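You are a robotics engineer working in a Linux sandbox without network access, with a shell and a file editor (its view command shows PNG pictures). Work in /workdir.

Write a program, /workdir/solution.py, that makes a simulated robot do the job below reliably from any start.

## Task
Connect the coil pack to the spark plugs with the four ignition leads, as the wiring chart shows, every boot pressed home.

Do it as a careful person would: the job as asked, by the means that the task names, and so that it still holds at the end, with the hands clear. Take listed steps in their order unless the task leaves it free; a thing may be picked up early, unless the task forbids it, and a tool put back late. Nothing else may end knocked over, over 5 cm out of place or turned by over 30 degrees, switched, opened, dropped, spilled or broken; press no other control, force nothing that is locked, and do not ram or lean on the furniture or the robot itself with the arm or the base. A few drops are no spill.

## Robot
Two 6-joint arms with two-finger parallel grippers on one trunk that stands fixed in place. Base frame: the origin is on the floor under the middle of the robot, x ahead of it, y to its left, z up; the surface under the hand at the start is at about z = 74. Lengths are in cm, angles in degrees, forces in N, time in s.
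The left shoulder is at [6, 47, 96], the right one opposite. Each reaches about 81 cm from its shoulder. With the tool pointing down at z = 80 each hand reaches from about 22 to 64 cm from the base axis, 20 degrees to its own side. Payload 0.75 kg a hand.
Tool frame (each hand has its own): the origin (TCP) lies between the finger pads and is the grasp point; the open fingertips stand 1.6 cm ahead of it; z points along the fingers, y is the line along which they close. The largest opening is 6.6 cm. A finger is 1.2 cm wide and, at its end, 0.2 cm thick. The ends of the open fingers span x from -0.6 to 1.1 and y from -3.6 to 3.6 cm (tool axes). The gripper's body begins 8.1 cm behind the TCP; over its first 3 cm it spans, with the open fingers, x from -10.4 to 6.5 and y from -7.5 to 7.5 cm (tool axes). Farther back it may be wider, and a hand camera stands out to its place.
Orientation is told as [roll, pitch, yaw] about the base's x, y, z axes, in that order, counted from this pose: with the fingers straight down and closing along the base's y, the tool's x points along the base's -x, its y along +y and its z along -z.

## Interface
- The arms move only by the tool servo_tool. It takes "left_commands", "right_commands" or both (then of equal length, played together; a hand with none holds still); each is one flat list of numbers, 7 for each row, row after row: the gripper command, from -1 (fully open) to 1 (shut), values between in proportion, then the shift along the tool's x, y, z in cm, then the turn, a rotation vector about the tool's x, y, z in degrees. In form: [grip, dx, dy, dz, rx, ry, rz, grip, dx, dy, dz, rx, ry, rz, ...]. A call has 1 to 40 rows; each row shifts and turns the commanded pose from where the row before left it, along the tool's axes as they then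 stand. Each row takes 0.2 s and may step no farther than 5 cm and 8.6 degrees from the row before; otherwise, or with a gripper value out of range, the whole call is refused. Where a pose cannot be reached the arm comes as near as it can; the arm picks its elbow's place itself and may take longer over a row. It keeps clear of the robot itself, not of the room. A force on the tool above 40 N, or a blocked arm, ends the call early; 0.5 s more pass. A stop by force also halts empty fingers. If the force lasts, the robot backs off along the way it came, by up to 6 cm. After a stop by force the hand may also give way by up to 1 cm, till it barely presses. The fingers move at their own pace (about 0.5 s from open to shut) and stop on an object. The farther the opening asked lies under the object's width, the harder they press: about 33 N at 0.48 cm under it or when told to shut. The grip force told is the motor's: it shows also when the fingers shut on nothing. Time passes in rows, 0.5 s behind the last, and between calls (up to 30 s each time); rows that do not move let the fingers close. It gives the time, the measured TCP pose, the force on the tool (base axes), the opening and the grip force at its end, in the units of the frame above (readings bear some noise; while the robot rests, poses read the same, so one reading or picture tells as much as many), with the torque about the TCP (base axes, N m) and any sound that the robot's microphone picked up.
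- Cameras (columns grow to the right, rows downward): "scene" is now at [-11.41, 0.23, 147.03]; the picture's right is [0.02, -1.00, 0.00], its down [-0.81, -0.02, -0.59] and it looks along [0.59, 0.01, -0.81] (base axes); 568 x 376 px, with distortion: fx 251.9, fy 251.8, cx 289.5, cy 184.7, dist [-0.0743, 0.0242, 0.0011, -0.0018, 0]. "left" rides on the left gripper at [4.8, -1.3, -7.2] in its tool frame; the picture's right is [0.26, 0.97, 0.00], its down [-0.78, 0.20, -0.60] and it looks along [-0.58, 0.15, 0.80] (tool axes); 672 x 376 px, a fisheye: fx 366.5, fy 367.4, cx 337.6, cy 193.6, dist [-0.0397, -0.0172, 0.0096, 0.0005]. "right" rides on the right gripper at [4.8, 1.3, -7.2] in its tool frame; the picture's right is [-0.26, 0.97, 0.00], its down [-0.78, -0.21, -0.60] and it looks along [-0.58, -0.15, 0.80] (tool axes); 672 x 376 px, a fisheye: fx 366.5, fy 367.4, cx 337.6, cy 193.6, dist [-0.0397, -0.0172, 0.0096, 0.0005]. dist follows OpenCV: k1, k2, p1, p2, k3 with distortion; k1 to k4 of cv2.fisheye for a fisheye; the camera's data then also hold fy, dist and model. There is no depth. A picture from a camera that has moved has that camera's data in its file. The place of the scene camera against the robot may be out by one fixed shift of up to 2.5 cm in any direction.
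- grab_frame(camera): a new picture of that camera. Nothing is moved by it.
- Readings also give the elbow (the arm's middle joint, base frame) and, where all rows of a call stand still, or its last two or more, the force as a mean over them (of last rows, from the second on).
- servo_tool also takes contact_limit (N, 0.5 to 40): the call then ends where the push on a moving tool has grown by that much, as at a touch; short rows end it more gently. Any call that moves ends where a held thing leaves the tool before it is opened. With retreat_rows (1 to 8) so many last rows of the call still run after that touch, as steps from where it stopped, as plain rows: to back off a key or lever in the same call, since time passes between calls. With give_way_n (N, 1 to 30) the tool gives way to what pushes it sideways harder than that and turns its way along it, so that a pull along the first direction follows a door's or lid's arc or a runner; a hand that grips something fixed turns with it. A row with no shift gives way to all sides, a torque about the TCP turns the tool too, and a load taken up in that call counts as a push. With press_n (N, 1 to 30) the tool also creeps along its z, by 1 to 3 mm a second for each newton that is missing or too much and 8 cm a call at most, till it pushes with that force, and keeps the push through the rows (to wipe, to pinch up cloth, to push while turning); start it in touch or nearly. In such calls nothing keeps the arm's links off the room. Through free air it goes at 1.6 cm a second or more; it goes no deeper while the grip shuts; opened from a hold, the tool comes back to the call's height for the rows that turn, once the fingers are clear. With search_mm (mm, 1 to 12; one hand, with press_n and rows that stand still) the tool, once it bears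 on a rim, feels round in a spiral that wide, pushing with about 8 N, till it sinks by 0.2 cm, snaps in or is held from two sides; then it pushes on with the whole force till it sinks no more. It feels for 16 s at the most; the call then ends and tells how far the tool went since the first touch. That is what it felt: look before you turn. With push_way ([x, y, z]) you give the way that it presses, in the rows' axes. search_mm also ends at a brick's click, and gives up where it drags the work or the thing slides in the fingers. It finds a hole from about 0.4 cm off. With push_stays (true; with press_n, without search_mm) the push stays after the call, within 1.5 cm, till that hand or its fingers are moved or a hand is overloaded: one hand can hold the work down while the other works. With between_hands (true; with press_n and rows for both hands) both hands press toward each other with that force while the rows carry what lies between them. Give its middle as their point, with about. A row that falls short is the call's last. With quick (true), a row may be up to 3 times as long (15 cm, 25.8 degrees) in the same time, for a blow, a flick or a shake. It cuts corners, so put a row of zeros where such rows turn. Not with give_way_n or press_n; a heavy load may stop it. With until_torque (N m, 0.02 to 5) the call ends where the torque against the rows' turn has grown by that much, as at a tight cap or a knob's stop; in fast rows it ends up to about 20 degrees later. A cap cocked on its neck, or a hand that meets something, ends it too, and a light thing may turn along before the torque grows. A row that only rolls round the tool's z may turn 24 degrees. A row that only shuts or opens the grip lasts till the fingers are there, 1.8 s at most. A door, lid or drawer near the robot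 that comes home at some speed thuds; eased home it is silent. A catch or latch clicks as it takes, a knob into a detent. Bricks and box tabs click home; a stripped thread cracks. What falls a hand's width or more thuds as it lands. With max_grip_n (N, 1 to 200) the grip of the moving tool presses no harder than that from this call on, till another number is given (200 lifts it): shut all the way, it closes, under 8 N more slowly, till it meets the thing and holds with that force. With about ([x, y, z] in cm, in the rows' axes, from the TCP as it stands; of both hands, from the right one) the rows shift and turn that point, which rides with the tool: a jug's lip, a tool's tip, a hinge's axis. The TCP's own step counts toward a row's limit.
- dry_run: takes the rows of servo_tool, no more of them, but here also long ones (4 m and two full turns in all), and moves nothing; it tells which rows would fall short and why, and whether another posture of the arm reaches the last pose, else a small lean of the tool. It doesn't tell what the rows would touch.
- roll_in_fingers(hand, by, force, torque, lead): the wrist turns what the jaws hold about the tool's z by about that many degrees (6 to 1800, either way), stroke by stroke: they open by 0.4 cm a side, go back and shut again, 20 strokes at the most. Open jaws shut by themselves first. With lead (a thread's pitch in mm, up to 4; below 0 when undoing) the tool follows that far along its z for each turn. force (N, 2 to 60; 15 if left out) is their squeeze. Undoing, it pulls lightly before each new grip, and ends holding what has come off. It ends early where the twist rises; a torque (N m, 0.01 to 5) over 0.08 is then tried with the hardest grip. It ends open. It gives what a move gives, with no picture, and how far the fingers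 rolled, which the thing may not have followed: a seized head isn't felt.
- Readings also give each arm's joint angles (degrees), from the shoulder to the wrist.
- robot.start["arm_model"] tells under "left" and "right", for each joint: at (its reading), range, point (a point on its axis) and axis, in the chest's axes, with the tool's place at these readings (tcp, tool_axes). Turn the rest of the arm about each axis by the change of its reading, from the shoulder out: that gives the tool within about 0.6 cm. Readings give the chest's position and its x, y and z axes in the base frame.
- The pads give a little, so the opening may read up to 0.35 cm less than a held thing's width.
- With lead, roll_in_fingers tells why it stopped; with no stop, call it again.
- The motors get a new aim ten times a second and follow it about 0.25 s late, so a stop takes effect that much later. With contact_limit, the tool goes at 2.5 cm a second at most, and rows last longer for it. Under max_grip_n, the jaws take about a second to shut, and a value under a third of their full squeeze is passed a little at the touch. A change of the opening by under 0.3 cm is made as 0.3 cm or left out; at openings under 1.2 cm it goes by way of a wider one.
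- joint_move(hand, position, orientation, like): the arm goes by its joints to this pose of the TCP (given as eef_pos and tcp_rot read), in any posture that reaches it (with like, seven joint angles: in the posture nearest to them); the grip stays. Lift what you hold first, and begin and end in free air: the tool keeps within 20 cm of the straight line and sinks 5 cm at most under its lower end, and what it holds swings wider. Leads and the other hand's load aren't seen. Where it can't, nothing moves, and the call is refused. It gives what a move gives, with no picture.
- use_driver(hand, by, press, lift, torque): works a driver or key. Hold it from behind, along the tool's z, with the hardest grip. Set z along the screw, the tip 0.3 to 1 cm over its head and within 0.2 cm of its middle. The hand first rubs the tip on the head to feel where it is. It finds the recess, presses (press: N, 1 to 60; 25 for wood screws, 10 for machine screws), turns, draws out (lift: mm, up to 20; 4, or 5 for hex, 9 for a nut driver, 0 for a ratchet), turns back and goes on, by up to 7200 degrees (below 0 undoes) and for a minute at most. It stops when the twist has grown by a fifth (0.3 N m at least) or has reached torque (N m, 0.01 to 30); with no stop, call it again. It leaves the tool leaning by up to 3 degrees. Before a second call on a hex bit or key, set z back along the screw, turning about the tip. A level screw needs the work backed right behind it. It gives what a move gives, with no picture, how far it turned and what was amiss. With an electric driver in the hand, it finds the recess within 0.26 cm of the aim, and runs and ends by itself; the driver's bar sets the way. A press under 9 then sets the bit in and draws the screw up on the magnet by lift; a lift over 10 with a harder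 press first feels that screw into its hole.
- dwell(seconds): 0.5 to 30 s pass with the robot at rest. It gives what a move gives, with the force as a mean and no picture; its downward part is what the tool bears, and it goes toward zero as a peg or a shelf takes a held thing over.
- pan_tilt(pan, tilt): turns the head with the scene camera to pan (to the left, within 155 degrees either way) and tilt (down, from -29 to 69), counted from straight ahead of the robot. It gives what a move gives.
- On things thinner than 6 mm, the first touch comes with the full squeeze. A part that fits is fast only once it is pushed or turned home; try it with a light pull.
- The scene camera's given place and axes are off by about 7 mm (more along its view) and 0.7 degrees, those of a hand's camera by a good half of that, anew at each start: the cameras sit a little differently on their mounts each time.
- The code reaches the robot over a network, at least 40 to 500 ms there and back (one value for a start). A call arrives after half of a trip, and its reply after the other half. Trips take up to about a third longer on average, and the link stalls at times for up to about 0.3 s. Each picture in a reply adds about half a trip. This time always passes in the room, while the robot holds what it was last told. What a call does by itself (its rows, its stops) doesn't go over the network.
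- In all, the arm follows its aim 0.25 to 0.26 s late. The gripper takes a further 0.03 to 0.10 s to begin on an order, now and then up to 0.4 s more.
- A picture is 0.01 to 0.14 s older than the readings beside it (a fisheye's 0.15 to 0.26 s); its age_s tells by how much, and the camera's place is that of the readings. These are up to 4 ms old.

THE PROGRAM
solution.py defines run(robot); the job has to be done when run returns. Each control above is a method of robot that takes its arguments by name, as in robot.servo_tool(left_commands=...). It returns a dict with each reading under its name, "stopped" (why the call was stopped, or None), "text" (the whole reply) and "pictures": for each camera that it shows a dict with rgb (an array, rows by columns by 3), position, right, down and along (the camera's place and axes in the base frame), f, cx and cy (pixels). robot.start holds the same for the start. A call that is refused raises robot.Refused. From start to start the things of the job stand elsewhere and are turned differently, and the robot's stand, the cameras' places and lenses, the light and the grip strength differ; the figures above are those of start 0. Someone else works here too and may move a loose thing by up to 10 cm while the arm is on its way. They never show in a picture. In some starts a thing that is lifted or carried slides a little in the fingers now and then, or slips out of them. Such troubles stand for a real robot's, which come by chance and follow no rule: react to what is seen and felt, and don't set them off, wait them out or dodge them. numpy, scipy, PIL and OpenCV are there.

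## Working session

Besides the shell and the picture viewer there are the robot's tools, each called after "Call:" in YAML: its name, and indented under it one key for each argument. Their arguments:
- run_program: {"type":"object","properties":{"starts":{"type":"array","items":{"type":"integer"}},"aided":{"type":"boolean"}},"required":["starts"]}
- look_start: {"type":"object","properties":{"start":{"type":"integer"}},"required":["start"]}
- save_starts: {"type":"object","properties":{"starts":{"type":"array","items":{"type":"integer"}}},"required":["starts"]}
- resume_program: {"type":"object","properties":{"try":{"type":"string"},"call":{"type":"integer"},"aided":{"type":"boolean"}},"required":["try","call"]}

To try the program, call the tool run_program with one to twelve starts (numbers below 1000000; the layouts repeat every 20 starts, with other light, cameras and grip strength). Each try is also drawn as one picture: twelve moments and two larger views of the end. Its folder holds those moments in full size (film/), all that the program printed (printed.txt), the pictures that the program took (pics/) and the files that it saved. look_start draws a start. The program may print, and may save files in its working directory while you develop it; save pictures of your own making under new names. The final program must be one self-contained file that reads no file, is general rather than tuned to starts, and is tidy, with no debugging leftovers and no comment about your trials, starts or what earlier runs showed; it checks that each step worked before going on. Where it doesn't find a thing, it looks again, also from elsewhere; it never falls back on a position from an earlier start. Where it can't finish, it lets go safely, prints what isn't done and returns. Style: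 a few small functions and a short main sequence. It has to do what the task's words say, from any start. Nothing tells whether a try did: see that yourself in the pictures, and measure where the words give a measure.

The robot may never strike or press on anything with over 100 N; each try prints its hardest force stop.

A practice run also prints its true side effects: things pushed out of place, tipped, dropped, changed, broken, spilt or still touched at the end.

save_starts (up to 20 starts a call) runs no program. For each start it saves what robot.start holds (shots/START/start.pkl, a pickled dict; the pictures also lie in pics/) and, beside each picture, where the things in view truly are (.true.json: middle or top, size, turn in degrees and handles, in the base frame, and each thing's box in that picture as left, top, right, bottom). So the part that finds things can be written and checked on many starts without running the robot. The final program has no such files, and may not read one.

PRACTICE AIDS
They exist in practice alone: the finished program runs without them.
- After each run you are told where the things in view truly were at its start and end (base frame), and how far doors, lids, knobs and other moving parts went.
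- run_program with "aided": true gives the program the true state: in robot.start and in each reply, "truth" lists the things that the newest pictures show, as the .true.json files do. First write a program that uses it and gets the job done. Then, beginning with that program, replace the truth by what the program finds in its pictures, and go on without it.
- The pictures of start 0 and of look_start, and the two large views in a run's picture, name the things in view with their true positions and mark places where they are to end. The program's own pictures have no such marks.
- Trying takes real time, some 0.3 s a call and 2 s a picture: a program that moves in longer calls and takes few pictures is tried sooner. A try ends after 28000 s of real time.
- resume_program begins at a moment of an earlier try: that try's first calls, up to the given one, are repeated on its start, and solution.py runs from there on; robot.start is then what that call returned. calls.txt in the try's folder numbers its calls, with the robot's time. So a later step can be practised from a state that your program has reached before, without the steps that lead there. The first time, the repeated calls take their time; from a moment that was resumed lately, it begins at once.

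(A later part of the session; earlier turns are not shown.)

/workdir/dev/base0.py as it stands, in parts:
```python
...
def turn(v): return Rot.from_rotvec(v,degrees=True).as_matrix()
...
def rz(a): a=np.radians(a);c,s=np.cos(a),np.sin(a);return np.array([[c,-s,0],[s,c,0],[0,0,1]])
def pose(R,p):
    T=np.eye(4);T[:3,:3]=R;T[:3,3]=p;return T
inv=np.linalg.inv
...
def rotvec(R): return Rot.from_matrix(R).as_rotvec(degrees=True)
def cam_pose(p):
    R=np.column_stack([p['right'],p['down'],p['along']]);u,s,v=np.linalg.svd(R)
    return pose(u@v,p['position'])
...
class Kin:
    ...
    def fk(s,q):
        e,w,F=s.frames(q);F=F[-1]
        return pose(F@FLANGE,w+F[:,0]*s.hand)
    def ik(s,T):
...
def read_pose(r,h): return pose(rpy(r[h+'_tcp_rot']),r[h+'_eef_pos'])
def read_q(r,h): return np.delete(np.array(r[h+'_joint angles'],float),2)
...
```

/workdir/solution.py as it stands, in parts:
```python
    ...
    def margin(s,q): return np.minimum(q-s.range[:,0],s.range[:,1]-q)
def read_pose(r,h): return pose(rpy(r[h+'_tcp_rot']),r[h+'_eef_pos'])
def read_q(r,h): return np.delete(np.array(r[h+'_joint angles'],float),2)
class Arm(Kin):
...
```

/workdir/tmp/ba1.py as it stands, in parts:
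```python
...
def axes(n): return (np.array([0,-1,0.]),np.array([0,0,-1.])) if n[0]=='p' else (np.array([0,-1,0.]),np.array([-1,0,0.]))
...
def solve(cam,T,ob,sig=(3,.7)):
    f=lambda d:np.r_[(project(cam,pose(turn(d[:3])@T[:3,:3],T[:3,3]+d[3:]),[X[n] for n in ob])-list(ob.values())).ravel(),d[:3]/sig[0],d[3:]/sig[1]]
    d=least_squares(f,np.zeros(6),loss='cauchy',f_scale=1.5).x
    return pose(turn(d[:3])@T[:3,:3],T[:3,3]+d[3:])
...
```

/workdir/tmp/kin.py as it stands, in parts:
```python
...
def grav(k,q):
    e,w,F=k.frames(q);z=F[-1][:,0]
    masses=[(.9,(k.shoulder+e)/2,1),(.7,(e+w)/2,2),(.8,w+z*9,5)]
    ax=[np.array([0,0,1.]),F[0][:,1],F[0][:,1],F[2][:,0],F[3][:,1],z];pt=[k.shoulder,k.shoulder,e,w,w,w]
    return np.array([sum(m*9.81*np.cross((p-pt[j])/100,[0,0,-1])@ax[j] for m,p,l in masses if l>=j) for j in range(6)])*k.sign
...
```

Call:
run_program:
  starts: [0]

```text
start 0: the program ran to its end; ended at 129 s after 150 calls; force stops 0; side effects: none; picture: runs/005_start0/film.png
truly, at the start (base frame, cm): blue ignition lead middle [43.3, 34.2, 74.8]; long black boot middle [32.2, 41.9, 75.3], turned -114.0 degrees; short grey boot middle [31.6, 36.1, 74.9], turned -112.0 degrees; blue ignition lead middle [42.9, 29.5, 74.8]; long black boot middle [29.6, 31.4, 75.3], turned -87.0 degrees; short grey boot middle [31.4, 26.8, 74.8], turned -88.0 degrees; blue ignition lead middle [43.0, -22.0, 74.6]; long black boot middle [29.5, -23.5, 75.3], turned -74.0 degrees; short grey boot middle [32.7, -27.6, 74.8], turned -74.0 degrees; blue ignition lead middle [35.9, -32.2, 74.6]; long black boot middle [22.7, -29.2, 75.3], turned -93.0 degrees; short grey boot middle [24.4, -34.1, 74.8], turned -93.0 degrees; wiring chart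 middle [62.4, -4.7, 87.3], turned -92.0 degrees
truly, at the end (base frame, cm): blue ignition lead middle [43.3, 34.2, 74.8]; long black boot middle [32.2, 41.9, 75.3], turned -114.0 degrees; short grey boot middle [31.6, 36.1, 74.9], turned -112.0 degrees; blue ignition lead middle [42.9, 29.5, 74.8]; long black boot middle [29.6, 31.4, 75.3], turned -87.0 degrees; short grey boot middle [31.4, 26.8, 74.8], turned -88.0 degrees; blue ignition lead middle [43.0, -22.0, 74.6]; long black boot middle [29.5, -23.5, 75.3], turned -74.0 degrees; short grey boot middle [32.7, -27.6, 74.8], turned -74.0 degrees; blue ignition lead middle [35.9, -32.2, 74.6]; long black boot middle [22.7, -29.2, 75.3], turned -93.0 degrees; short grey boot middle [24.4, -34.1, 74.8], turned -93.0 degrees; wiring chart middle [62.4, -4.7, 87.3], turned -92.0 degrees
 right aim [32. -5. 90.] at [32.27, -4.87, 90.4] [-0.1, -45.6, 34.9] q [ 66.8  15.4 113.8 -67.2  24.3  88.8] F [0.2, 1.3, 2.6] w 6.6 0.1 t 5.3  {}
j 1 0.1:-0.08 0.2:-0.10 0.3:-0.11 0.4:-0.11 0.5:0.16 0.6:0.21 0.7:0.22 0.8:0.25 0.7:0.30 0.6:0.31 0.5:0.24 0.4:0.27 0.3:0.25 0.2:0.27 0.1:0.26 0.0:0.07 -0.1:0.04 -0.2:-0.03 -0.3:-0.05 -0.4:-0.04 -0.5:-0.24 -0.6:-0.29 -0.7:-0.43 -0.8:-0.43 -0.7:-0.49 -0.6:-0.47 -0.5:-0.49 -0.4:-0.50 -0.3:-0.51 -0.2:-0.40 -0.1:-0.40 0.0:-0.33
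j 2 0.2:0.02 0.4:0.03 0.6:0.25 0.8:0.47 1.0:0.64 1.2:0.94 1.4:1.13 1.6:1.28 1.4:1.31 1.2:1.35 1.0:1.35 0.8:1.35 0.6:1.33 0.4:1.33 0.2:1.05 0.0:0.90 -0.2:0.71 -0.4:0.55 -0.6:0.26 -0.8:0.05 -1.0:-0.03 -1.2:-0.20 -1.4:-0.42 -1.6:-0.65 -1.4:-0.67 -1.2:-0.66 -1.0:-0.67 -0.8:-0.68 -0.6:-0.71 -0.4:-0.63 -0.2:-0.57 0.0:-0.40
j 3 0.2:0.00 0.4:-0.02 0.6:0.03 0.8:0.34 1.0:0.80 1.2:0.87 1.4:0.95 1.6:1.20 1.4:1.25 1.2:1.35 1.0:1.22 0.8:1.07 0.6:0.74 0.4:0.54 0.2:0.48 0.0:0.29 -0.2:0.22 -0.4:-0.25 -0.6:-0.35 -0.8:-0.46 -1.0:-0.74 -1.2:-1.10 -1.4:-1.16 -1.6:-1.30 -1.4:-1.30 -1.2:-1.31 -1.0:-1.31 -0.8:-1.24 -0.6:-0.90 -0.4:-0.85 -0.2:-0.78 0.0:-0.40
j 4 0.3:0.13 0.6:-0.78 0.9:-0.76 1.2:-0.07 0.9:0.62 0.6:0.59 0.3:-0.20 0.0:-0.59 -0.3:-0.51 -0.6:-0.53 -0.9:-1.79 -1.2:-1.78 -0.9:-1.78 -0.6:-1.82 -0.3:-0.58 0.0:-0.59
j 5 0.3:0.27 0.6:0.95 0.9:1.14 1.2:1.24 0.9:1.09 0.6:1.23 0.3:0.52 0.0:0.39 -0.3:-0.09 -0.6:-0.03 -0.9:-0.79 -1.2:-0.72 -0.9:-0.72 -0.6:-0.79 -0.3:-0.31 0.0:-0.15
j 6 0.3:0.15 0.6:0.15 0.9:1.41 1.2:1.41 0.9:1.41 0.6:1.45 0.3:0.05 0.0:0.11 -0.3:0.04 -0.6:-0.12 -0.9:-0.04 -1.2:-0.01 -0.9:-0.06 -0.6:-0.10 -0.3:-0.12 0.0:0.77
creep [ 0.04106582  0.02509455  0.09707851 -0.4985339   0.01224877  0.4613727 ]
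far right aim [ 70.   0. 125.] at [54.21, -2.64, 113.46] [-0.1, -44.8, 34.9] q [44.7 45.8 14.1 -7.2 75.8  8.7] F [-4.8, -3.9, -0.9] w 6.6 0.1 t 128.9  {}
```

```bash
cd /workdir; cat > tmp/kin2.py <<'E'
exec(open('tmp/kin.py').read().split("for run in")[0])
for run in ('004_start0','004_start3','004_start9'):
    log=pickle.load(open(f'runs/{run}/log.pkl','rb'));st=log[0][1]
    V=[v for v in views if v['run']==run and len(v['ob'])>=10]
    K={h:Kin(st,h) for h in ('left','right')}
    M={h:inv(read_pose(st,h))@cam_pose(st['pictures'][h]) for h in K}
    aims={(l[1],l[3]['time']):l[2] for l in log if l[0]=='servo'}
    for v in V:
        h=v['side'];T=cam_pose(v['cam'])@inv(M[h]);v['q']=min(K[h].ik(T),key=lambda x:np.abs(x-read_q(v['r'],h)).sum());v['g']=grav(K[h],v['q'])
        v['e']=min(K[h].ik(aims[h,v['r']['time']]),key=lambda x:np.abs(x-v['q']).sum())-v['q']
    for name,fe in (('none',lambda v:[]),('grav',lambda v:[v['g']]),('lin',lambda v:[v['q']/57]),('sin',lambda v:[np.sin(np.radians(v['q'])),np.cos(np.radians(v['q']))]),('sin2',lambda v:[np.sin(2*np.radians(v['q'])),np.cos(2*np.radians(v['q']))]),('err',lambda v:[v['e']]),('sgn',lambda v:[np.tanh(v['g']/.03)]),('err+grav',lambda v:[v['e'],v['g']])):
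      n=12+6*len(fe(V[0]))
      for v in V:v['f']=np.array([np.ones(6)]+fe(v))
      def res(x,show=False):
        E=pose(rz(x[2]),[x[0],x[1],74+x[3]]);r=[]
        for v in V:
            p=x[4:4+n] if v['side']=='left' else x[4+n:];k=K[v['side']]
            dq=(p[6:].reshape(-1,6)*v['f']).sum(0)
            T=k.fk(v['q']+dq)@M[v['side']]@pose(turn(p[:3]),p[3:6])
            D=inv(E@v['T'])@T@pose(np.eye(3),[0,0,20]);
            r.append(np.r_[(D[:3,3]-[0,0,20])/.04,rotvec(D[:3,:3])/.1])
        if show:return np.array(r)*[.04,.04,.04,.1,.1,.1]
        pr=np.r_[[.4]*3,[.3]*3,[3]*6,[1]*(n-12)]
        return np.r_[np.ravel(r),x[4:4+n]/pr,x[4+n:]/pr,x[3]/.05]
      E=V[0]['E'];s=least_squares(res,np.r_[E[0,3],E[1,3],np.zeros(2+2*n)],loss='soft_l1')
      print(run[4:],name.ljust(8),s.x[:4],'rms',np.sqrt((res(s.x,True)**2).mean(0)).round(3)*10,s.x[16:4+n] if name in('err','grav') else '',s.x[16+n:] if name in('err','grav') else '')
E
python3 tmp/kin2.py
```

```text
start0 none     [43.39  0.22  0.01  0.03] rms [0.46 0.45 0.38 1.08 0.92 0.56]  
start0 grav     [43.47  0.2  -0.01  0.02] rms [0.45 0.44 0.37 0.99 0.83 0.5 ] [-0.   -0.04 -0.01 -0.28 -0.11  0.  ] [-0.   -0.02 -0.06 -0.1  -0.04  0.  ]
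start0 lin      [43.53  0.15 -0.04  0.01] rms [0.41 0.36 0.32 0.86 0.73 0.65]  
start0 sin      [43.52  0.16 -0.04  0.01] rms [0.4  0.35 0.27 0.86 0.69 0.64]  
start0 sin2     [43.51  0.17 -0.03  0.01] rms [0.38 0.35 0.27 0.85 0.69 0.68]  
start0 err      [43.39  0.23  0.02  0.02] rms [0.42 0.47 0.36 0.99 0.96 0.56] [-0.03 -0.02 -0.04  0.15  0.02  0.02] [-0.01 -0.   -0.02 -0.03 -0.   -0.03]
start0 sgn      [43.41  0.21  0.01  0.03] rms [0.45 0.46 0.38 1.06 0.92 0.54]  
start0 err+grav [43.47  0.21 -0.    0.02] rms [0.41 0.46 0.35 0.92 0.85 0.51]  
start3 none     [48.27  4.51 -0.5   0.06] rms [0.42 0.59 0.34 1.29 1.07 0.63]  
start3 grav     [48.34  4.48 -0.51  0.  ] rms [0.45 0.52 0.31 1.09 1.07 0.58] [ 0.   -0.04 -0.15 -0.03  0.29  0.  ] [-0.   -0.04 -0.06  0.27 -0.09  0.  ]
start3 lin      [48.42  4.44 -0.53 -0.01] rms [0.41 0.51 0.25 0.97 1.   0.63]  
start3 sin      [48.41  4.42 -0.55 -0.01] rms [0.4  0.46 0.26 0.95 0.98 0.64]  
start3 sin2     [48.41  4.43 -0.55 -0.01] rms [0.4  0.46 0.26 0.94 0.96 0.65]  
start3 err      [48.27  4.52 -0.5   0.06] rms [0.42 0.59 0.34 1.28 1.02 0.65] [-0.01  0.   -0.01  0.01 -0.05 -0.04] [ 0.01  0.01 -0.01  0.03  0.   -0.05]
start3 sgn      [48.27  4.49 -0.52  0.04] rms [0.42 0.58 0.34 1.28 1.11 0.59]  
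start3 err+grav [48.34  4.48 -0.5   0.  ] rms [0.45 0.51 0.31 1.06 1.   0.56]  
start9 none     [53.53 -5.53 -0.27 -0.01] rms [0.69 0.68 0.47 1.46 1.57 0.78]  
start9 grav     [53.6  -5.5  -0.28  0.01] rms [0.56 0.71 0.45 1.19 1.22 0.68] [ 0.   -0.02  0.11 -0.44 -0.2   0.  ] [-0.   -0.01 -0.88 -0.43  0.46  0.  ]
start9 lin      [53.74 -5.42 -0.23 -0.02] rms [0.53 0.71 0.35 0.98 0.9  0.92]  
start9 sin      [53.73 -5.43 -0.23 -0.01] rms [0.5  0.69 0.35 0.87 0.81 0.89]  
start9 sin2     [53.73 -5.43 -0.24 -0.  ] rms [0.5  0.69 0.33 0.9  0.82 0.92]  
start9 err      [53.58 -5.49 -0.26 -0.02] rms [0.71 0.7  0.46 1.35 1.33 0.74] [-0.    0.01  0.01 -0.04  0.05 -0.02] [-0.1  -0.02 -0.06  0.06  0.04  0.07]
start9 sgn      [53.55 -5.53 -0.27 -0.  ] rms [0.68 0.72 0.46 1.39 1.51 0.66]  
start9 err+grav [53.64 -5.47 -0.29  0.01] rms [0.51 0.68 0.46 1.18 1.13 0.67]  
```

```bash
cd /workdir; mkdir -p src; cat > src/10_geometry.py <<'E'
"""Connects the coil pack to the spark plugs as the wiring chart shows.

Lengths are in cm, angles in degrees, forces in N. Poses are 4 x 4 matrices in the base frame.
"""
import itertools
from dataclasses import dataclass, field

import cv2
import numpy as np
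from numpy.linalg import inv, norm
from scipy.optimize import least_squares, linear_sum_assignment
from scipy.spatial.transform import Rotation

TABLE = 74.0
UP = np.array([0.0, 0.0, 1.0])
TOOL_DOWN = np.diag([-1.0, 1.0, -1.0])


class Trouble(Exception):
    """A step did not work out."""


# ---------------------------------------------------------------- geometry

def unit(v):
    return np.asarray(v, float) / (norm(v, axis=-1, keepdims=True) + 1e-12)


def spin(axis, angle):
    """The rotation about the x, y or z axis (0, 1, 2)."""
    c, s = np.cos(np.radians(angle)), np.sin(np.radians(angle))
    i, j = (axis + 1) % 3, (axis + 2) % 3
    R = np.eye(3)
    R[i, i], R[j, j], R[j, i], R[i, j] = c, c, s, -s
    return R


def turn(vector):
    return cv2.Rodrigues(np.radians(np.asarray(vector, float)))[0]


def turn_of(R):
    return Rotation.from_matrix(R).as_rotvec(degrees=True)


def pose(R, p):
    T = np.eye(4)
    T[:3, :3], T[:3, 3] = R, p
    return T


def nudge(d):
    """The pose made of a rotation vector and a shift."""
    return pose(turn(d[:3]), d[3:6])


def gap(A, B):
    """The rotation vector and shift that lead from pose A to pose B, in A's axes."""
    D = inv(A) @ B
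    return np.r_[turn_of(D[:3, :3]), D[:3, 3]]


def shifted(T, by):
    return pose(T[:3, :3], T[:3, 3] + by)


def apply(T, points):
    return np.asarray(points, float) @ T[:3, :3].T + T[:3, 3]


def between(A, B, step):
    """Evenly spaced poses on the straight way from A to B, without A."""
    d = gap(A, B)
    n = int(max(1, np.ceil(norm(d[3:]) / step), np.ceil(norm(d[:3]) / 6)))
    return [A @ nudge(d * k / n) for k in range(1, n + 1)]


def grid(*axes):
    return np.array(list(itertools.product(*axes)), float)


# ---------------------------------------------------------------- cameras

class View:
    """A picture together with the lens and the pose of the camera that took it."""

    def __init__(self, picture):
        self.rgb = picture["rgb"].astype(np.float32)
        self.size = np.array(self.rgb.shape[1::-1])
        self.fisheye = picture["model"] == "fisheye"
        self.k = picture["dist"]
        self.focal = np.array([picture["f"], picture["fy"]])
        self.centre = np.array([picture["cx"], picture["cy"]])
        u, _, v = np.linalg.svd(np.column_stack([picture[a] for a in ("right", "down", "along")]))
        self.T = pose(u @ v, picture["position"])
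        self.hidden = np.zeros(self.rgb.shape[:2], np.uint8)

    @property
    def eye(self):
        return self.T[:3, 3]

    def distort(self, xy):
        k, r2 = self.k, (xy ** 2).sum(-1, keepdims=True)
        if self.fisheye:
            return xy * (1 + r2 * (k[0] + r2 * (k[1] + r2 * (k[2] + r2 * k[3]))))
        p = np.array([k[3], k[2]])
        return xy * (1 + r2 * (k[0] + r2 * (k[1] + r2 * k[4])) + 2 * (xy @ p)[..., None]) + r2 * p

    def pixels(self, points, T=None):
        T = self.T if T is None else T
        P = (np.asarray(points, float) - T[:3, 3]) @ T[:3, :3]
        xy, z = P[..., :2], P[..., 2:]
        xy = unit(xy) * np.arctan2(norm(xy, axis=-1, keepdims=True), z) if self.fisheye else xy / np.maximum(z, 1)
        return self.distort(xy) * self.focal + self.centre

    def rays(self, pixels):
        seen = (np.asarray(pixels, float) - self.centre) / self.focal
        xy = seen.copy()
        for _ in range(6):
            xy += seen - self.distort(xy)
        r = norm(xy, axis=-1, keepdims=True)
        v = [unit(xy) * np.sin(r), np.cos(r)] if self.fisheye else [xy, np.ones_like(r)]
        return unit(np.concatenate(v, -1)) @ self.T[:3, :3].T

    def on_plane(self, pixels, point, normal=UP):
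        v = self.rays(pixels)
        return self.eye + v * (((point - self.eye) @ normal) / (v @ normal))[..., None]

    def shows(self, pixels):
        """Whether these pixels lie in the picture and clear of the hands."""
        inside = ((pixels > 1) & (pixels < self.size - 2)).all(-1)
        return inside & (sample(self.hidden, pixels) == 0)


def sample(image, pixels):
    """The image's values at fractional pixels."""
    px = np.asarray(pixels, np.float32)
    flat = np.resize(px.reshape(-1, 2), (px.size // 2048 + 1, 1024, 2))
    values = cv2.remap(image, flat, None, cv2.INTER_LINEAR, borderMode=cv2.BORDER_REPLICATE)
    return values.reshape(-1, *image.shape[2:])[:px.size // 2].reshape(*px.shape[:-1], *image.shape[2:])


def peak(scores):
    """The best place in a map of scores, as an offset from its middle, and the score there."""
    y, x = np.unravel_index(scores.argmax(), scores.shape)
    if not (0 < x < scores.shape[1] - 1 and 0 < y < scores.shape[0] - 1):
        return np.zeros(2), 0.0
    w = scores[y - 1:y + 2, x - 1:x + 2].astype(float)
    mixed = (w[2, 2] + w[0, 0] - w[0, 2] - w[2, 0]) / 4
    H = [[w[1, 2] + w[1, 0] - 2 * w[1, 1] - 1e-9, mixed], [mixed, w[2, 1] + w[0, 1] - 2 * w[1, 1] - 1e-9]]
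    fine = -np.linalg.solve(H, [(w[1, 2] - w[1, 0]) / 2, (w[2, 1] - w[0, 1]) / 2])
    return np.array([x, y]) + np.clip(fine, -1, 1) - (np.array(scores.shape[::-1]) - 1) / 2, w[1, 1]
E
cat > src/20_engine.py <<'E'


# ---------------------------------------------------------------- the engine and its landmarks
# Engine frame: on the table under the middle of the plug wells, x away from the coil pack, y along the row.

WELLS = {name: np.array([0.0, 7.0 * (1.5 - i), 7.5]) for i, name in enumerate("1234")}
TOWERS = {name: np.array([-12.5, 3.6 * (1.5 - i), 6.16]) for i, name in enumerate("ABCD")}
STROKES = {
    "1": [[-46, 59, 8, 86, 5, -81], [-46, -82, 55, -82]],
    "2": [[-48, 54, -23, 83, 37, 76, 47, 27, -45, -61, -54, -82, 52, -83]],
    "3": [[-50, 61, 14, 89, 51, 40, -4, 0, 48, -23, 42, -74, -18, -85, -52, -56]],
    "4": [[33, -85, 29, 92, -66, -41, 61, -45]],
    "A": [[-49, -56, 0, 63, 50, -56], [-37, -21, 38, -20]],
    "B": [[26, 0, 42, 39, 19, 55, -43, 55, -43, -55, 32, -53, 51, -28, 28, 4, -46, 3]],
    "C": [[47, 39, 12, 60, -34, 48, -50, 0, -32, -48, 17, -58, 49, -35]],
    "D": [[41, -34, 43, 32, 14, 54, -43, 55, -43, -55, 19, -52, 48, -18, 49, 17, 41, -34]],
}


def glyph(name, width):
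    """A label as an image of 100 px a cm."""
    image = np.zeros((401, 401), np.uint8)
    lines = [np.reshape(s, (-1, 2)) * [1, -1] + 200 for s in STROKES[name]]
    return cv2.polylines(image, lines, False, 255, width).astype(np.float32)


def rings(*bands):
    """Concentric discs (radius, brightness), from the largest on, as an image of 100 px a cm."""
    image = np.zeros((401, 401), np.float32)
    for radius, value in bands:
        cv2.circle(image, (200, 200), round(radius * 100), value, -1)
    return image


@dataclass(eq=False)
class Mark:
    """A flat landmark in the engine frame."""
    name: str
    point: np.ndarray
    image: np.ndarray
    half: float
    up: tuple = (1.0, 0.0, 0.0)


MARKS = (
    [Mark("well " + n, p, rings((3, 53), (1.37, 127), (0.77, 29)), 1.6) for n, p in WELLS.items()]
    + [Mark("tower " + n, p, rings((3, 57), (0.51, 125), (0.37, 29)), 0.62) for n, p in TOWERS.items()]
    + [Mark("digit " + n, p + [-3, 0, 0], glyph(n, 36), 1.35) for n, p in WELLS.items()]
    + [Mark("letter " + n, p + [-1.9, 0, -2.21], glyph(n, 25), 0.88) for n, p in TOWERS.items()]
    + [Mark("port " + n, p + [-6, 0, -5.48], rings((3, 75), (1.18, 21)), 1.3, (0, 0, 1)) for n, p in WELLS.items()]
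)


def mark_scores(view, E, mark, reach):
    """Where the mark should show, and how well it fits at each shift of up to reach pixels from there."""
    right, up, point = E[:3, :3] @ [0, -1, 0], E[:3, :3] @ mark.up, apply(E, mark.point)
    normal, distance = np.cross(right, up), norm(view.eye - point)
    middle = view.pixels(point)
    corners = view.pixels(point + mark.half * grid((-1, 1), (-1, 1)) @ [right, up])
    low, high = np.floor(corners.min(0)).astype(int), np.ceil(corners.max(0)).astype(int) + 1
    if (view.eye - point) @ normal < 0.25 * distance or (low < -reach).any() or (high > view.size + reach).any():
        return None
    px = np.stack(np.meshgrid(*map(np.arange, low, high)), -1)
    uv = (view.on_plane(px, point, normal) - point) @ np.column_stack([right, -up])
    mask = (np.abs(uv).max(-1) < mark.half) & (norm(uv, axis=-1) < 1.15 * mark.half)
    smooth = cv2.GaussianBlur(mark.image, (0, 0), 50 * distance / view.focal[0])
    template = cv2.GaussianBlur(sample(smooth, uv * 100 + 200), (0, 0), 0.7)
    green = cv2.copyMakeBorder(view.rgb[..., 1], *[2 * reach] * 4, cv2.BORDER_CONSTANT, value=40)
    window = green[low[1] + reach:high[1] + 3 * reach, low[0] + reach:high[0] + 3 * reach]
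    scores = cv2.matchTemplate(window, template, cv2.TM_CCOEFF_NORMED, mask=mask.astype(np.float32))
    return middle, np.where(np.abs(scores) < 1.001, scores, 0)


def match_near(view, E, reach):
    """The marks that show within reach pixels of their expected places."""
    found = {}
    for mark in MARKS:
        result = mark_scores(view, E, mark, reach)
        if result:
            offset, score = peak(result[1])
            if score > 0.85 and view.shows(result[0] + offset):
                found[mark] = result[0] + offset
    return found


def match_wide(view, E, reach=90):
    """The labels and wells, found by the turn and shift of the picture that most of them agree on."""
    hits = []
    for mark in MARKS:
        result = mark.name.startswith(("well", "digit", "letter")) and mark_scores(view, E, mark, reach)
        if result:
            middle, scores = result
            for y, x in np.argwhere((scores == cv2.dilate(scores, np.ones((15, 15)))) & (scores > 0.7)):
                hits.append((mark, complex(*middle), complex(*(middle + [x - reach, y - reach])), scores[y, x]))
    hits = sorted(hits, key=lambda h: -h[3])[:60]
    best = {}
    for a, b in itertools.combinations(hits, 2):
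        scale = (a[2] - b[2]) / (a[1] - b[1]) if abs(a[1] - b[1]) > 40 else 0
        if abs(scale - 1) < 0.25:
            agreed = {h[0]: h for h in hits[::-1] if abs(a[2] + scale * (h[1] - a[1]) - h[2]) < 9}
            best = max(best, agreed, key=lambda d: sum(h[3] ** 2 for h in d.values()))
    return {mark: np.array([h[2].real, h[2].imag]) for mark, h in best.items()}


def fit_camera(view, E, found, degrees, cm):
    """Moves the view's camera to fit the marks, within the given doubt. Returns the fit's Jacobian."""
    points, seen = apply(E, [m.point for m in found]), np.array(list(found.values()))
    doubt = np.repeat([degrees, cm], 3)
    fit = least_squares(lambda d: np.r_[(view.pixels(points, view.T @ nudge(d)) - seen).ravel() / 0.25, d / doubt],
                        np.zeros(6), loss="soft_l1")
    view.T = view.T @ nudge(fit.x)
    return fit.jac


def register(view, E, wide):
    """Sets the view's camera by the engine's marks. Returns the pose's covariance, or None with too few marks."""
    before = view.T
    if wide:
        found = match_wide(view, E)
        if len(found) >= 4:
            fit_camera(view, E, found, 4, 2)
    for reach in (8, 3):
        found = match_near(view, E, reach)
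        if len(found) < 6:
            view.T = before
            return None
        J = fit_camera(view, E, found, 4, 2)
    return inv(J.T @ J)


def spot_engine(view):
    """The rough pose of the engine, from its red cover in a scene picture."""
    r, g, b = view.rgb.transpose(2, 0, 1)
    count, labels = cv2.connectedComponents(((r > 1.8 * g) & (r > 1.8 * b) & (r > 45)).astype(np.uint8))
    covers = []
    for i in range(1, count):
        points = view.on_plane(np.argwhere(labels == i)[:, ::-1], UP * (TABLE + 7.5))
        low, high = np.percentile(points, [2, 98], axis=0)
        middle = (low + high) / 2
        if 25 < middle[0] < 70 and abs(middle[1]) < 30 and 20 < high[1] - low[1] < 36 and 6 < high[0] - low[0] < 20:
            covers.append((len(points), middle[0] + 3.5, middle[1]))
    return pose(np.eye(3), [*max(covers)[1:], TABLE]) if covers else None
E
cat > tmp/t.py <<'E'
import pickle,time
exec(open('src/10_geometry.py').read()+open('src/20_engine.py').read())
np.set_printoptions(linewidth=200,suppress=True,precision=2)
X,TP,views=pickle.load(open('tmp/ba.pkl','rb'))
D=[];R={};t=time.time();N=[]
for v in views[::2]:
    w=View(v['cam']);E=shifted(v['E'],[2,-2,0])
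    C=register(w,E,True)
    if C is None:print('fail',len(v['ob']));continue
    D.append(gap(E@v['T'],w.T));f=match_near(w,E,3);N.append(len(f))
    w.T=E@v['T']
    for m,p in f.items():R.setdefault(m.name,[]).append((w.on_plane(p,apply(E,m.point),E[:3,:3]@np.cross([0,-1,0],m.up))-apply(E,m.point)))
print(time.time()-t,np.mean(N),np.mean(D,0),np.std(D,0),np.abs(D).max(0))
for k,r in R.items():print(k,len(r),np.median(r,0)*10,np.std(r,0)*10)
for s in range(20):
    d=pickle.load(open(f'shots/{s}/start.pkl','rb'));E=spot_engine(View(d['pictures']['scene']));print(s,None if E is None else E[:2,3],end='; ')
E
python3 tmp/t.py
```

```text
Traceback (most recent call last):
  File "/workdir/tmp/t.py", line 8, in <module>
    C=register(w,E,True)
  File "<string>", line 275, in register
  File "<string>", line 233, in match_near
  File "<string>", line 132, in shows
  File "<string>", line 140, in sample
TypeError: reshape() takes exactly 1 argument (0 given)
```

```bash
cd /workdir; sed -i 's/\.reshape(\*px.shape\[:-1\], \*image.shape\[2:\])/.reshape(px.shape[:-1] + image.shape[2:])/' src/10_geometry.py; python3 tmp/t.py
```

```text
16.29185652732849 16.560606060606062 [-0.03  0.    0.01 -0.   -0.01  0.01] [0.06 0.04 0.02 0.02 0.03 0.02] [0.2  0.13 0.06 0.07 0.12 0.11]
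well 1 43 [-0.02  0.01  0.  ] [0.11 0.11 0.  ]
well 2 56 [ 0.   -0.01  0.  ] [0.12 0.06 0.  ]
well 3 56 [-0.   -0.01  0.  ] [0.1  0.06 0.  ]
well 4 42 [-0.01 -0.    0.  ] [0.08 0.08 0.  ]
tower A 54 [-0.03  0.    0.  ] [0.08 0.07 0.  ]
tower B 62 [-0.   -0.01  0.  ] [0.07 0.05 0.  ]
tower C 65 [ 0.01 -0.02  0.  ] [0.07 0.07 0.  ]
tower D 61 [0.03 0.02 0.  ] [0.06 0.06 0.  ]
digit 1 42 [ 0.02 -0.03  0.  ] [0.1  0.08 0.  ]
digit 2 61 [ 0.02 -0.02  0.  ] [0.1  0.06 0.  ]
digit 3 64 [0.04 0.01 0.  ] [0.08 0.06 0.  ]
digit 4 44 [ 0.04 -0.08  0.  ] [0.11 0.16 0.  ]
letter A 53 [-0.06 -0.01  0.  ] [0.07 0.05 0.  ]
letter B 61 [-0.01 -0.01  0.  ] [0.06 0.05 0.  ]
letter C 63 [-0. -0.  0.] [0.05 0.03 0.  ]
letter D 60 [ 0.03 -0.01  0.  ] [0.06 0.04 0.  ]
port 1 42 [ 0.    0.07 -0.16] [0.01 0.17 0.38]
port 2 56 [-0.   -0.05 -0.07] [0.01 0.13 0.28]
port 3 60 [-0.   -0.01 -0.1 ] [0.01 0.13 0.26]
port 4 48 [-0.   -0.03 -0.08] [0.01 0.12 0.2 ]
0 [44.41  1.42]; 1 [54.68 -4.88]; 2 [46.29 -9.52]; 3 [47.69  2.94]; 4 [53.36 -3.39]; 5 [52.99  2.74]; 6 [43.09 -4.48]; 7 [44.06  5.38]; 8 [47.25  4.6 ]; 9 [54.34 -5.65]; 10 [41.61  5.74]; 11 [45.34 -5.7 ]; 12 [54.25 -1.36]; 13 [49.86  5.23]; 14 [41.57  0.44]; 15 [50.38  0.05]; 16 [43.07  5.38]; 17 [55.83  1.41]; 18 [48.68 -3.47]; 19 [43.87  5.22]; 
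```

```bash
cd /workdir; cat > src/30_arm.py <<'E'


# ---------------------------------------------------------------- the arms

FLANGE = np.array([[0.0, 0.0, 1.0], [0.0, 1.0, 0.0], [-1.0, 0.0, 0.0]])
MID_POSTURE = np.array([55.0, 25.0, 80.0, 0.0, 70.0, 20.0])
ERROR_DOUBT = np.r_[1.2, 1.0, 1.2, 3.0, 2.0, 3.0, [0.3] * 6, [0.4] * 3, [0.35] * 3]
WIDEST = 6.6


class Arm:
    """One arm. Its poses and joint angles q are the true ones: readings corrected by the calibration."""

    def __init__(self, robot, side):
        model = robot.start["arm_model"][side]
        points = np.array(model["point"])
        upper = points[3] - points[1]
        self.robot, self.side, self.sign = robot, side, 1 if side == "left" else -1
        self.mirror = np.array([-self.sign, 1, 1, -self.sign, 1, -self.sign])
        self.shoulder = points[1] + robot.start["chest position"]
        self.lengths = norm(upper), norm(points[5] - points[3]), norm(model["tcp"] - points[5])
        self.bend = np.degrees(np.arctan2(norm(upper[:2]), upper[2])) * np.sign(upper[0]) - model["at"][1]
        self.limits = np.delete(model["range"], 2, 0) + np.array([7, -7])
        self.errors = np.zeros(18)  # joint offsets, joint slopes, the camera's turn and shift on its mount
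        self.reading = robot.start
        self.aim = self.read_pose()
        self.mount = inv(self.aim) @ View(robot.start["pictures"][side]).T
        self.opening = WIDEST

    def chain(self, q):
        """The elbow, the wrist and the tool's pose."""
        a = q * self.mirror
        base = spin(2, a[0])
        elbow = self.shoulder + base @ spin(1, a[1] + self.bend - 90)[:, 0] * self.lengths[0]
        fore = base @ spin(1, a[1] + a[2] - 90)
        wrist = elbow + fore[:, 0] * self.lengths[1]
        hand = fore @ spin(0, a[3]) @ spin(1, a[4]) @ spin(0, a[5])
        return elbow, wrist, pose(hand @ FLANGE, wrist + hand[:, 0] * self.lengths[2])

    def tool(self, q):
        return self.chain(q)[2]

    def solve(self, T):
        """The joint angles for a pose, with the elbow up and the wrist bent forward; a stretched arm if too far."""
        upper, fore, hand = self.lengths
        w = T[:3, 3] - T[:3, 2] * hand - self.shoulder
        fold = np.arccos(np.clip((w @ w - upper ** 2 - fore ** 2) / (2 * upper * fore), -1, 1))
        lean = np.arctan2(norm(w[:2]), w[2]) - np.arctan2(fore * np.sin(fold), upper + fore * np.cos(fold))
        swing, lean, fold = np.degrees([np.arctan2(w[1], w[0]), lean, fold])
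        M = (spin(2, swing) @ spin(1, lean + fold - 90)).T @ T[:3, :3] @ FLANGE.T
        wrist = np.arctan2(M[1, 0], -M[2, 0]), np.arccos(np.clip(M[0, 0], -1, 1)), np.arctan2(M[0, 1], M[0, 2])
        return np.r_[swing, lean - self.bend, fold + self.bend, np.degrees(wrist)] * self.mirror

    def ease(self, q):
        """How many degrees the joints are from their limits and from a stretched elbow or wrist."""
        return min((q - self.limits[:, 0]).min(), (self.limits[:, 1] - q).min(), q[2] - 27, q[4] - 12, 150 - q[2])

    def slip(self, q, errors=None):
        """What the true joint angles have beyond their readings."""
        errors = self.errors if errors is None else errors
        return errors[:6] + errors[6:12] * np.radians(q - MID_POSTURE)

    def camera(self, q_read, errors=None):
        errors = self.errors if errors is None else errors
        return self.tool(q_read + self.slip(q_read, errors)) @ self.mount @ nudge(errors[12:])

    @property
    def lens(self):
        """The camera's pose in the tool frame."""
        return self.mount @ nudge(self.errors[12:])

    def read(self, name):
        return self.reading[f"{self.side}_{name}"]

    def read_pose(self):
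        R = Rotation.from_euler("xyz", self.read("tcp_rot"), degrees=True).as_matrix()
        return pose(R @ TOOL_DOWN, self.read("eef_pos"))

    @property
    def q(self):
        q = self.solve(self.read_pose())
        return q + self.slip(q)

    @property
    def T(self):
        return self.tool(self.q)

    def order(self, q):
        """The pose to command for true joint angles."""
        return self.tool(q - self.slip(q - self.slip(q)))

    def send(self, poses, **options):
        """Plays commanded poses, one a row, and tells whether they ran to their end."""
        rows = []
        for B in poses:
            d = gap(self.aim, B)
            n = int(max(1, np.ceil(norm(d[:3]) / 8.4), np.ceil(norm(d[3:]) / 4.8)))
            start = self.aim
            for k in range(1, n + 1):
                step = gap(self.aim, start @ nudge(d * k / n))
                rows.append([1 - 2 * self.opening / WIDEST, *step[3:], *step[:3]])
                self.aim = start @ nudge(d * k / n)
        for i in range(0, len(rows), 40):
            commands = {self.side + "_commands": np.ravel(rows[i:i + 40]).tolist()}
            self.reading = self.robot.servo_tool(**commands, **options)
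            if self.reading["stopped"]:
                self.aim = self.read_pose()
                return False
        return True

    def follow(self, path, **options):
        return self.send([self.order(q) for q in path], **options)

    def line(self, T, step=2.0, **options):
        return self.follow([self.solve(P) for P in between(self.T, T, step)], **options)

    def fingers(self, opening):
        self.opening = opening
        self.send([self.aim] * 2)
E
cat > src/40_room.py <<'E'


# ---------------------------------------------------------------- moving about and looking

ENGINE_BOXES = np.array([[[-18, -17.5, -5], [9, 17.5, 0.5]], [[-6.3, -15, 0], [6.3, 15, 7.7]],
                         [[-15.6, -7.7, 0], [-10.2, 7.7, 4]], [[-13.4, -6.3, 0], [-11.6, 6.3, 6.2]]])
HAND_BODY = np.vstack([grid(np.linspace(-10.4, 6.5, 6), np.linspace(-7.5, 7.5, 6), (-8.1, -11.1)),
                       grid((-4, 4), (-4, 4), (-15, -20))])


def finger_points(opening):
    y = opening / 2
    return np.array([[x, side * (y + thick), z] for side in (-1, 1)
                     for xs, thick, z in (((-0.6, 1.1), 0.3, 1.6), ((-1.2, 1.6), 1.2, -2), ((-2, 2.4), 2.2, -5.5))
                     for x in xs])


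def box_distance(points, boxes):
    """Each point's distance from the nearest box, negative inside."""
    outside = np.maximum(boxes[:, 0] - points[:, None], points[:, None] - boxes[:, 1])
    return (norm(np.maximum(outside, 0), axis=-1) + np.minimum(outside.max(-1), 0)).min(1)


class Cell:
    """The robot and what it knows of the room."""

    def __init__(self, robot):
        self.robot = robot
        self.arms = [Arm(robot, "left"), Arm(robot, "right")]
        self.engine = None
        self.sightings = []

    def other(self, arm):
        return self.arms[arm is self.arms[0]]

    def body(self, arm, q):
        """Points on the hand's body and along the forearm."""
        elbow, wrist, T = arm.chain(q)
        return np.vstack([apply(T, HAND_BODY), np.linspace(elbow, wrist, 7) - 4 * UP])

    def room(self, points):
        """Each point's distance from the table, the engine and the chart."""
        local = apply(inv(self.engine), points)
        chart = np.maximum(0.85 * (8.5 - local[:, 0]) + 0.4 * local[:, 2], np.abs(local[:, 1]) - 36)
        return np.minimum.reduce([local[:, 2], box_distance(local, ENGINE_BOXES), np.maximum(chart, local[:, 2] - 28)])

    def clearance(self, arm, q):
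        """How far the arm stays from the room and from the other arm."""
        mine = np.vstack([self.body(arm, q), apply(arm.tool(q), finger_points(arm.opening))])
        other = self.other(arm)
        theirs = np.vstack([self.body(other, other.q), apply(other.T, finger_points(other.opening))])
        return min(self.room(mine).min(), norm(mine[:, None] - theirs, axis=-1).min() - 5)

    def route(self, arm, goal, clear=2.5):
        """A way to the goal, straight or raised, that keeps clear of things."""
        start = arm.q
        floor = min(clear, self.clearance(arm, start) - 0.1, self.clearance(arm, goal) - 0.1)
        ends = arm.tool(start)[:3, 3], arm.tool(goal)[:3, 3]
        t = np.linspace(0, 1, int(np.abs(goal - start).max() / 7 + norm(ends[1] - ends[0]) / 3) + 3)[1:]
        inward = unit((arm.shoulder - (ends[0] + ends[1]) / 2) * [1, 1, 0])
        for rise, back in sorted(itertools.product((0, 4, 8, 14), (0, 5, 10, 18)), key=sum):
            path = []
            for k in t:
                p = ends[0] + (ends[1] - ends[0]) * k + (rise * UP + back * inward) * np.sin(np.pi * k) ** 0.7
                path.append(arm.solve(pose(arm.tool(start + (goal - start) * k)[:3, :3], p)))
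            smooth = np.abs(np.diff([start] + path, axis=0)).max() < 30
            if smooth and all(arm.ease(q) > -4 and self.clearance(arm, q) >= floor for q in path):
                return path
        return None

    def travel(self, arm, goal, **options):
        path = self.route(arm, goal, **options)
        if path is None or not arm.follow(path):
            raise Trouble(f"the {arm.side} arm cannot get to {arm.tool(goal)[:3, 3].round()}")

    def rest(self, arm):
        return arm.solve(pose(spin(2, -20 * arm.sign) @ TOOL_DOWN, [29, 40 * arm.sign, 104]))

    def look(self, arm, wide=False):
        """A picture from a hand; where the engine shows, it places the camera and adds to the calibration."""
        arm.send([arm.aim])
        view = View(self.robot.grab_frame(camera=arm.side)["pictures"][arm.side])
        q_read = arm.solve(view.T @ inv(arm.mount))
        view.T = arm.camera(q_read)
        covariance = register(view, self.engine, wide)
        if covariance is not None:
            local = inv(self.engine) @ view.T
            weight = np.linalg.cholesky(inv(covariance + np.diag([0.1] * 3 + [0.05] * 3) ** 2)).T
            self.sightings.append((arm, q_read, local, weight))
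            self.calibrate()
            view.T = self.engine @ local
        return view

    def calibrate(self):
        """Fits the engine's pose and both arms' errors to all sightings of the engine."""
        def unpack(x):
            return pose(spin(2, x[0]), [x[1], x[2], TABLE]), dict(zip(self.arms, x[3:].reshape(2, -1)))

        def misfit(x):
            E, errors = unpack(x)
            seen = [W @ gap(E @ local, arm.camera(q, errors[arm])) for arm, q, local, W in self.sightings]
            return np.r_[np.ravel(seen), x[3:] / np.tile(ERROR_DOUBT, 2)]

        x = np.r_[turn_of(self.engine[:3, :3])[2], self.engine[:2, 3], self.arms[0].errors, self.arms[1].errors]
        self.engine, errors = unpack(least_squares(misfit, x, loss="soft_l1", f_scale=2, max_nfev=8, x_scale="jac").x)
        for arm in self.arms:
            arm.errors = errors[arm]

    def viewpoints(self, arm, target, azimuth, elevation, distance, roll=0):
        """Reachable postures that look at the target from about there, the nearest to the wish first."""
        changes = grid((0, -12, 12, -25, 25), (0, -10, 10, -20), (0, 4, 8), (0, -25, 25))
        for d in sorted(changes, key=lambda d: norm(d / [12, 10, 4, 25])):
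            R = spin(2, azimuth + d[0]) @ spin(1, elevation + d[1]) @ spin(0, roll + d[3]) @ FLANGE @ spin(2, 90)
            R = R @ spin(2, 15 * arm.sign) @ spin(0, -8)
            sight = spin(2, azimuth + d[0]) @ spin(1, elevation + d[1])[:, 0]
            q = arm.solve(pose(R, target - sight * (distance + d[2])) @ inv(arm.lens))
            if arm.ease(q) > 3 and self.clearance(arm, q) > 5:
                yield q

    def look_at(self, arm, target, *wish, wide=False):
        for q in itertools.islice(self.viewpoints(arm, target, *wish), 6):
            path = self.route(arm, q)
            if path and arm.follow(path):
                return self.look(arm, wide)
        return None


def set_up(cell):
    """Clears the view, finds the engine and calibrates both arms on it."""
    for arm in cell.arms:
        arm.line(arm.tool(cell.rest(arm)), step=3)
    for tilt in (52, 45, 60):
        cell.robot.pan_tilt(pan=0, tilt=tilt)
        cell.engine = spot_engine(View(cell.robot.grab_frame(camera="scene")["pictures"]["scene"]))
        if cell.engine is not None:
            break
    else:
        raise Trouble("the engine is not in sight")
    for arm in cell.arms:
        for azimuth, elevation, roll in ((25, 55, 0), (55, 35, 0), (60, 65, 70), (90, 60, 30), (-10, 40, 0),
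                                         (0, 70, -60), (30, 28, -30)):
            target = apply(cell.engine, [-7, 0, 5])
            cell.look_at(arm, target, -azimuth * arm.sign, elevation, 28, -roll * arm.sign, wide=True)
        cell.travel(arm, cell.rest(arm))
        if sum(s[0] is arm for s in cell.sightings) < 4:
            raise Trouble(f"the {arm.side} hand's camera does not find the engine")
E
cat > dev/spy.py <<'E'


import pickle, time, traceback
np.set_printoptions(linewidth=220, suppress=True, precision=2)
LOG = []
_out = open('notes.txt', 'w')
def note(*a):
    print(*a, file=_out, flush=True)
class Spy:
    def __init__(s, robot):
        s._r = robot; s.start = robot.start; s.Refused = robot.Refused; s.n = 0; s.truth = robot.start.get('truth'); s.time = 0
    def __getattr__(s, name):
        f = getattr(s._r, name)
        def call(**kw):
            r = f(**kw); s.n += 1; s.truth = r.get('truth', s.truth); s.time = r.get('time', s.time)
            extra = {k: v for k, v in r.items() if not k.startswith(('left', 'right', 'chest', 'head')) and k not in ('text', 'truth', 'pictures', 'time', 'taken') and v}
            if extra: note('   call', s.n, name, {k: v for k, v in kw.items() if 'commands' not in k}, extra)
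            return r
        return call
def keep(tag, view, **kw):
    LOG.append(dict(tag=tag, view={**view.__dict__, 'rgb': view.rgb.astype(np.uint8)}, **kw))
def dump(cell):
    pickle.dump(dict(log=LOG, engine=cell.engine, errors=[a.errors for a in cell.arms]), open('log.pkl', 'wb'))
def show(arm, tag=''):
    note(tag, arm.side, '#%d t=%.0f' % (arm.robot.n, arm.robot.time), 'T', arm.T[:3, 3], 'q', arm.q.round(0), 'lag', (arm.aim[:3, 3] - arm.read_pose()[:3, 3]), 'F', arm.read('contact_force'), 'w', arm.read('width'), arm.read('grasp_force'))
def truth_boots(robot):
    out = []
    for t in robot.truth:
        if 'boot' in t['name']:
            a, b = np.radians([t['yaw'] + 90, t['tilt']])
            out.append(('black' if 'black' in t['name'] else 'grey', np.array(t['centre']), -np.array([np.cos(a) * np.sin(b), np.sin(a) * np.sin(b), np.cos(b)])))
    return out
E
cat > dev/exp3.py <<'E'
def run(robot):
    robot=Spy(robot);cell=Cell(robot)
    try:
        set_up(cell)
        note(cell.engine[:2,3],turn_of(cell.engine[:3,:3]),len(cell.sightings),robot.n,robot.time)
        for a in cell.arms:note(a.errors)
        L,R=cell.arms
        B=truth_boots(robot);note(B)
        for k,c,d in [b for b in B if b[1][1]<0][:2]:
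            for w in ((0,65,16,0),(80,50,16,0),(-50,55,16,0),(60,80,15,0),(130,55,17,0)):
                v=cell.look_at(R,c,*w)
                if v: keep('boot',v,truth=B,T=R.T);show(R)
        cell.travel(R,R.solve(pose(TOOL_DOWN,[27,-8,92])))
        for R_,w in ((0,2.0),(90,6.6)):
            cell.travel(R,R.solve(pose(spin(2,R_)@TOOL_DOWN,[27,-8,92])));R.fingers(w)
            keep('own',cell.look(R),T=R.T,w=R.read('width'))
            for wish in ((-90,5,32,0),(-70,35,30,0)):
                v=cell.look_at(L,R.T[:3,3]+[0,0,6],*wish)
                if v: keep('hand',v,T=R.T,w=R.read('width'));show(L)
    except Exception: note(traceback.format_exc())
    dump(cell)
E
cat src/[1-4]*.py dev/spy.py dev/exp3.py > solution.py
cat > dev/fake.py <<'E'
import pickle,sys
exec(open('solution.py').read().replace("open('notes.txt', 'w')","sys.stdout"))
class F: pass
r=F();r.start=pickle.load(open('shots/0/start.pkl','rb'))
cell=Cell(r);cell.engine=pose(np.eye(3),[43.4,0,74])
for a in cell.arms:
    print(a.q,r.start[a.side+'_joint angles'],a.bend,a.lengths,cell.rest(a))
    a.reading={a.side+'_tcp_rot':[0,0,0],a.side+'_eef_pos':[29,40*a.sign,104]}
for ex,ey in((41,6),(55,-6),(55,6)):
  cell.engine=pose(np.eye(3),[ex,ey,74])
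  for arm in cell.arms:
    for azimuth, elevation, roll in ((25, 55, 0), (55, 35, 0), (60, 65, 70), (90, 60, 30), (-10, 40, 0),(0, 70, -60), (30, 28, -30)):
        t=apply(cell.engine, [-7, 0, 5])
        q=next(cell.viewpoints(arm,t, -azimuth * arm.sign, elevation, 28, -roll * arm.sign),None)
        if q is None: print('none');continue
        v=View(r.start['pictures'][arm.side]);v.T=arm.camera(q)
        print(arm.side,q.round(),v.pixels(t).round(),arm.tool(q)[:3,3].round(),cell.route(arm,q) is not None)
E
python3 dev/fake.py
```

```text
[59.86 10.94 75.6   0.05 94.76 59.65] [59.9, 11.0, 0.0, 75.5, 0.1, 94.8, 59.6] 11.225374269929059 (np.float64(30.588599183355882), np.float64(30.00099665011147), np.float64(19.975372336955324)) [ 16.85 -22.31 116.21  -0.    86.1   -3.15]
[41.4  10.5  81.69  0.06 88.95 41.09] [41.4, 10.5, 0.0, 81.7, 0.1, 89.0, 41.0] 11.229336290014963 (np.float64(30.58965347956724), np.float64(30.00014333299093), np.float64(19.973847901693855)) [ 16.98 -22.27 116.19   0.    86.08  -3.02]
left [ 68.  12.  95. -11.  73.  19.] [338. 142.] [25. 10. 95.] True
left [ 62.  -8. 135. -22.  29.  -2.] [338. 142.] [25. 18. 91.] True
left [42. 13. 94. 25. 74. 10.] [338. 142.] [31. 13. 97.] True
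left [ 45.  18.  86.   7.  80. -48.] [338. 142.] [34. 15. 96.] True
left [ 81.  28.  80. -22.  81.  70.] [338. 142.] [20.  3. 92.] True
left [ 71.  41.  49. -21. 112. -18.] [338. 142.] [28.  5. 97.] True
left [ 91.  11. 124. -54.  60.  48.] [338. 142.] [19. 14. 89.] True
right [ 73.  36.  57. -10.  87.  21.] [338. 142.] [25.  2. 95.] True
right [ 71.  10. 112. -25.  36.   7.] [338. 142.] [25. -6. 91.] True
right [53. 31. 66. 24. 79. 24.] [338. 142.] [31. -1. 97.] True
right [ 55.  38.  52.   7.  92. -37.] [338. 142.] [34. -3. 96.] True
right [ 83.  45.  49. -22.  82.  89.] [338. 142.] [20.  8. 92.] True
right [ 81.  48.  41. -33. 102. -31.] [338. 142.] [25.  3. 96.] True
right [ 91.  29.  94. -50.  67.  37.] [338. 142.] [19. -2. 89.] True
left [56. 46. 39.  1. 87. 24.] [338. 142.] [39. -1. 95.] True
left [ 53.  21.  95. -11.  37. -21.] [338. 142.] [39.  6. 91.] True
left [39. 50. 36. 33. 87. 38.] [338. 142.] [45.  1. 97.] True
left [ 43.  43.  47.   5.  79. -71.] [338. 142.] [48.  6. 94.] True
left [ 75.  54.  40. -32.  79.  82.] [338. 142.] [32. -9. 89.] True
left [ 70.  52.  37. -44.  89. -62.] [338. 142.] [39. -3. 96.] True
left [ 74.  32.  89. -53.  57.  25.] [338. 142.] [33.  2. 89.] True
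right [ 52.  26.  74. -10.  77.   2.] [338. 142.] [ 39. -10.  95.] True
right [ 41.   7. 117.  -2.  28. -39.] [338. 142.] [ 39. -18.  91.] True
right [32. 36. 57. 24. 91.  7.] [338. 142.] [ 45. -13.  97.] True
right [ 35.  43.  43.   6.  98. -56.] [338. 142.] [ 48. -15.  96.] True
right [ 66.  36.  65. -23.  81.  54.] [338. 142.] [34. -3. 92.] True
right [ 63.  53.  31. -33. 110. -27.] [338. 142.] [39. -5. 96.] True
right [ 68.  15. 118. -63.  47.  35.] [338. 142.] [ 33. -14.  89.] True
left [ 52.  26.  74. -10.  77.   2.] [338. 142.] [39. 10. 95.] True
left [ 41.   7. 117.  -1.  28. -39.] [338. 142.] [39. 18. 91.] True
left [32. 36. 57. 24. 91.  7.] [338. 142.] [45. 13. 97.] True
left [ 35.  43.  43.   6.  98. -56.] [338. 142.] [48. 15. 96.] True
left [ 66.  36.  66. -23.  81.  54.] [338. 142.] [34.  3. 92.] True
left [ 63.  53.  32. -33. 110. -27.] [338. 142.] [39.  5. 96.] True
left [ 68.  15. 118. -63.  47.  35.] [338. 142.] [33. 14. 89.] True
right [56. 46. 38.  1. 87. 24.] [338. 142.] [39.  1. 95.] True
right [ 53.  21.  95. -11.  37. -21.] [338. 142.] [39. -6. 91.] True
right [39. 50. 35. 33. 88. 39.] [338. 142.] [45. -1. 97.] True
right [ 43.  43.  47.   5.  78. -71.] [338. 142.] [48. -6. 94.] True
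right [ 75.  55.  38. -31.  79.  81.] [338. 142.] [32.  9. 89.] True
right [ 70.  52.  37. -44.  89. -62.] [338. 142.] [39.  3. 96.] True
right [ 74.  32.  88. -53.  57.  25.] [338. 142.] [33. -2. 89.] True
```

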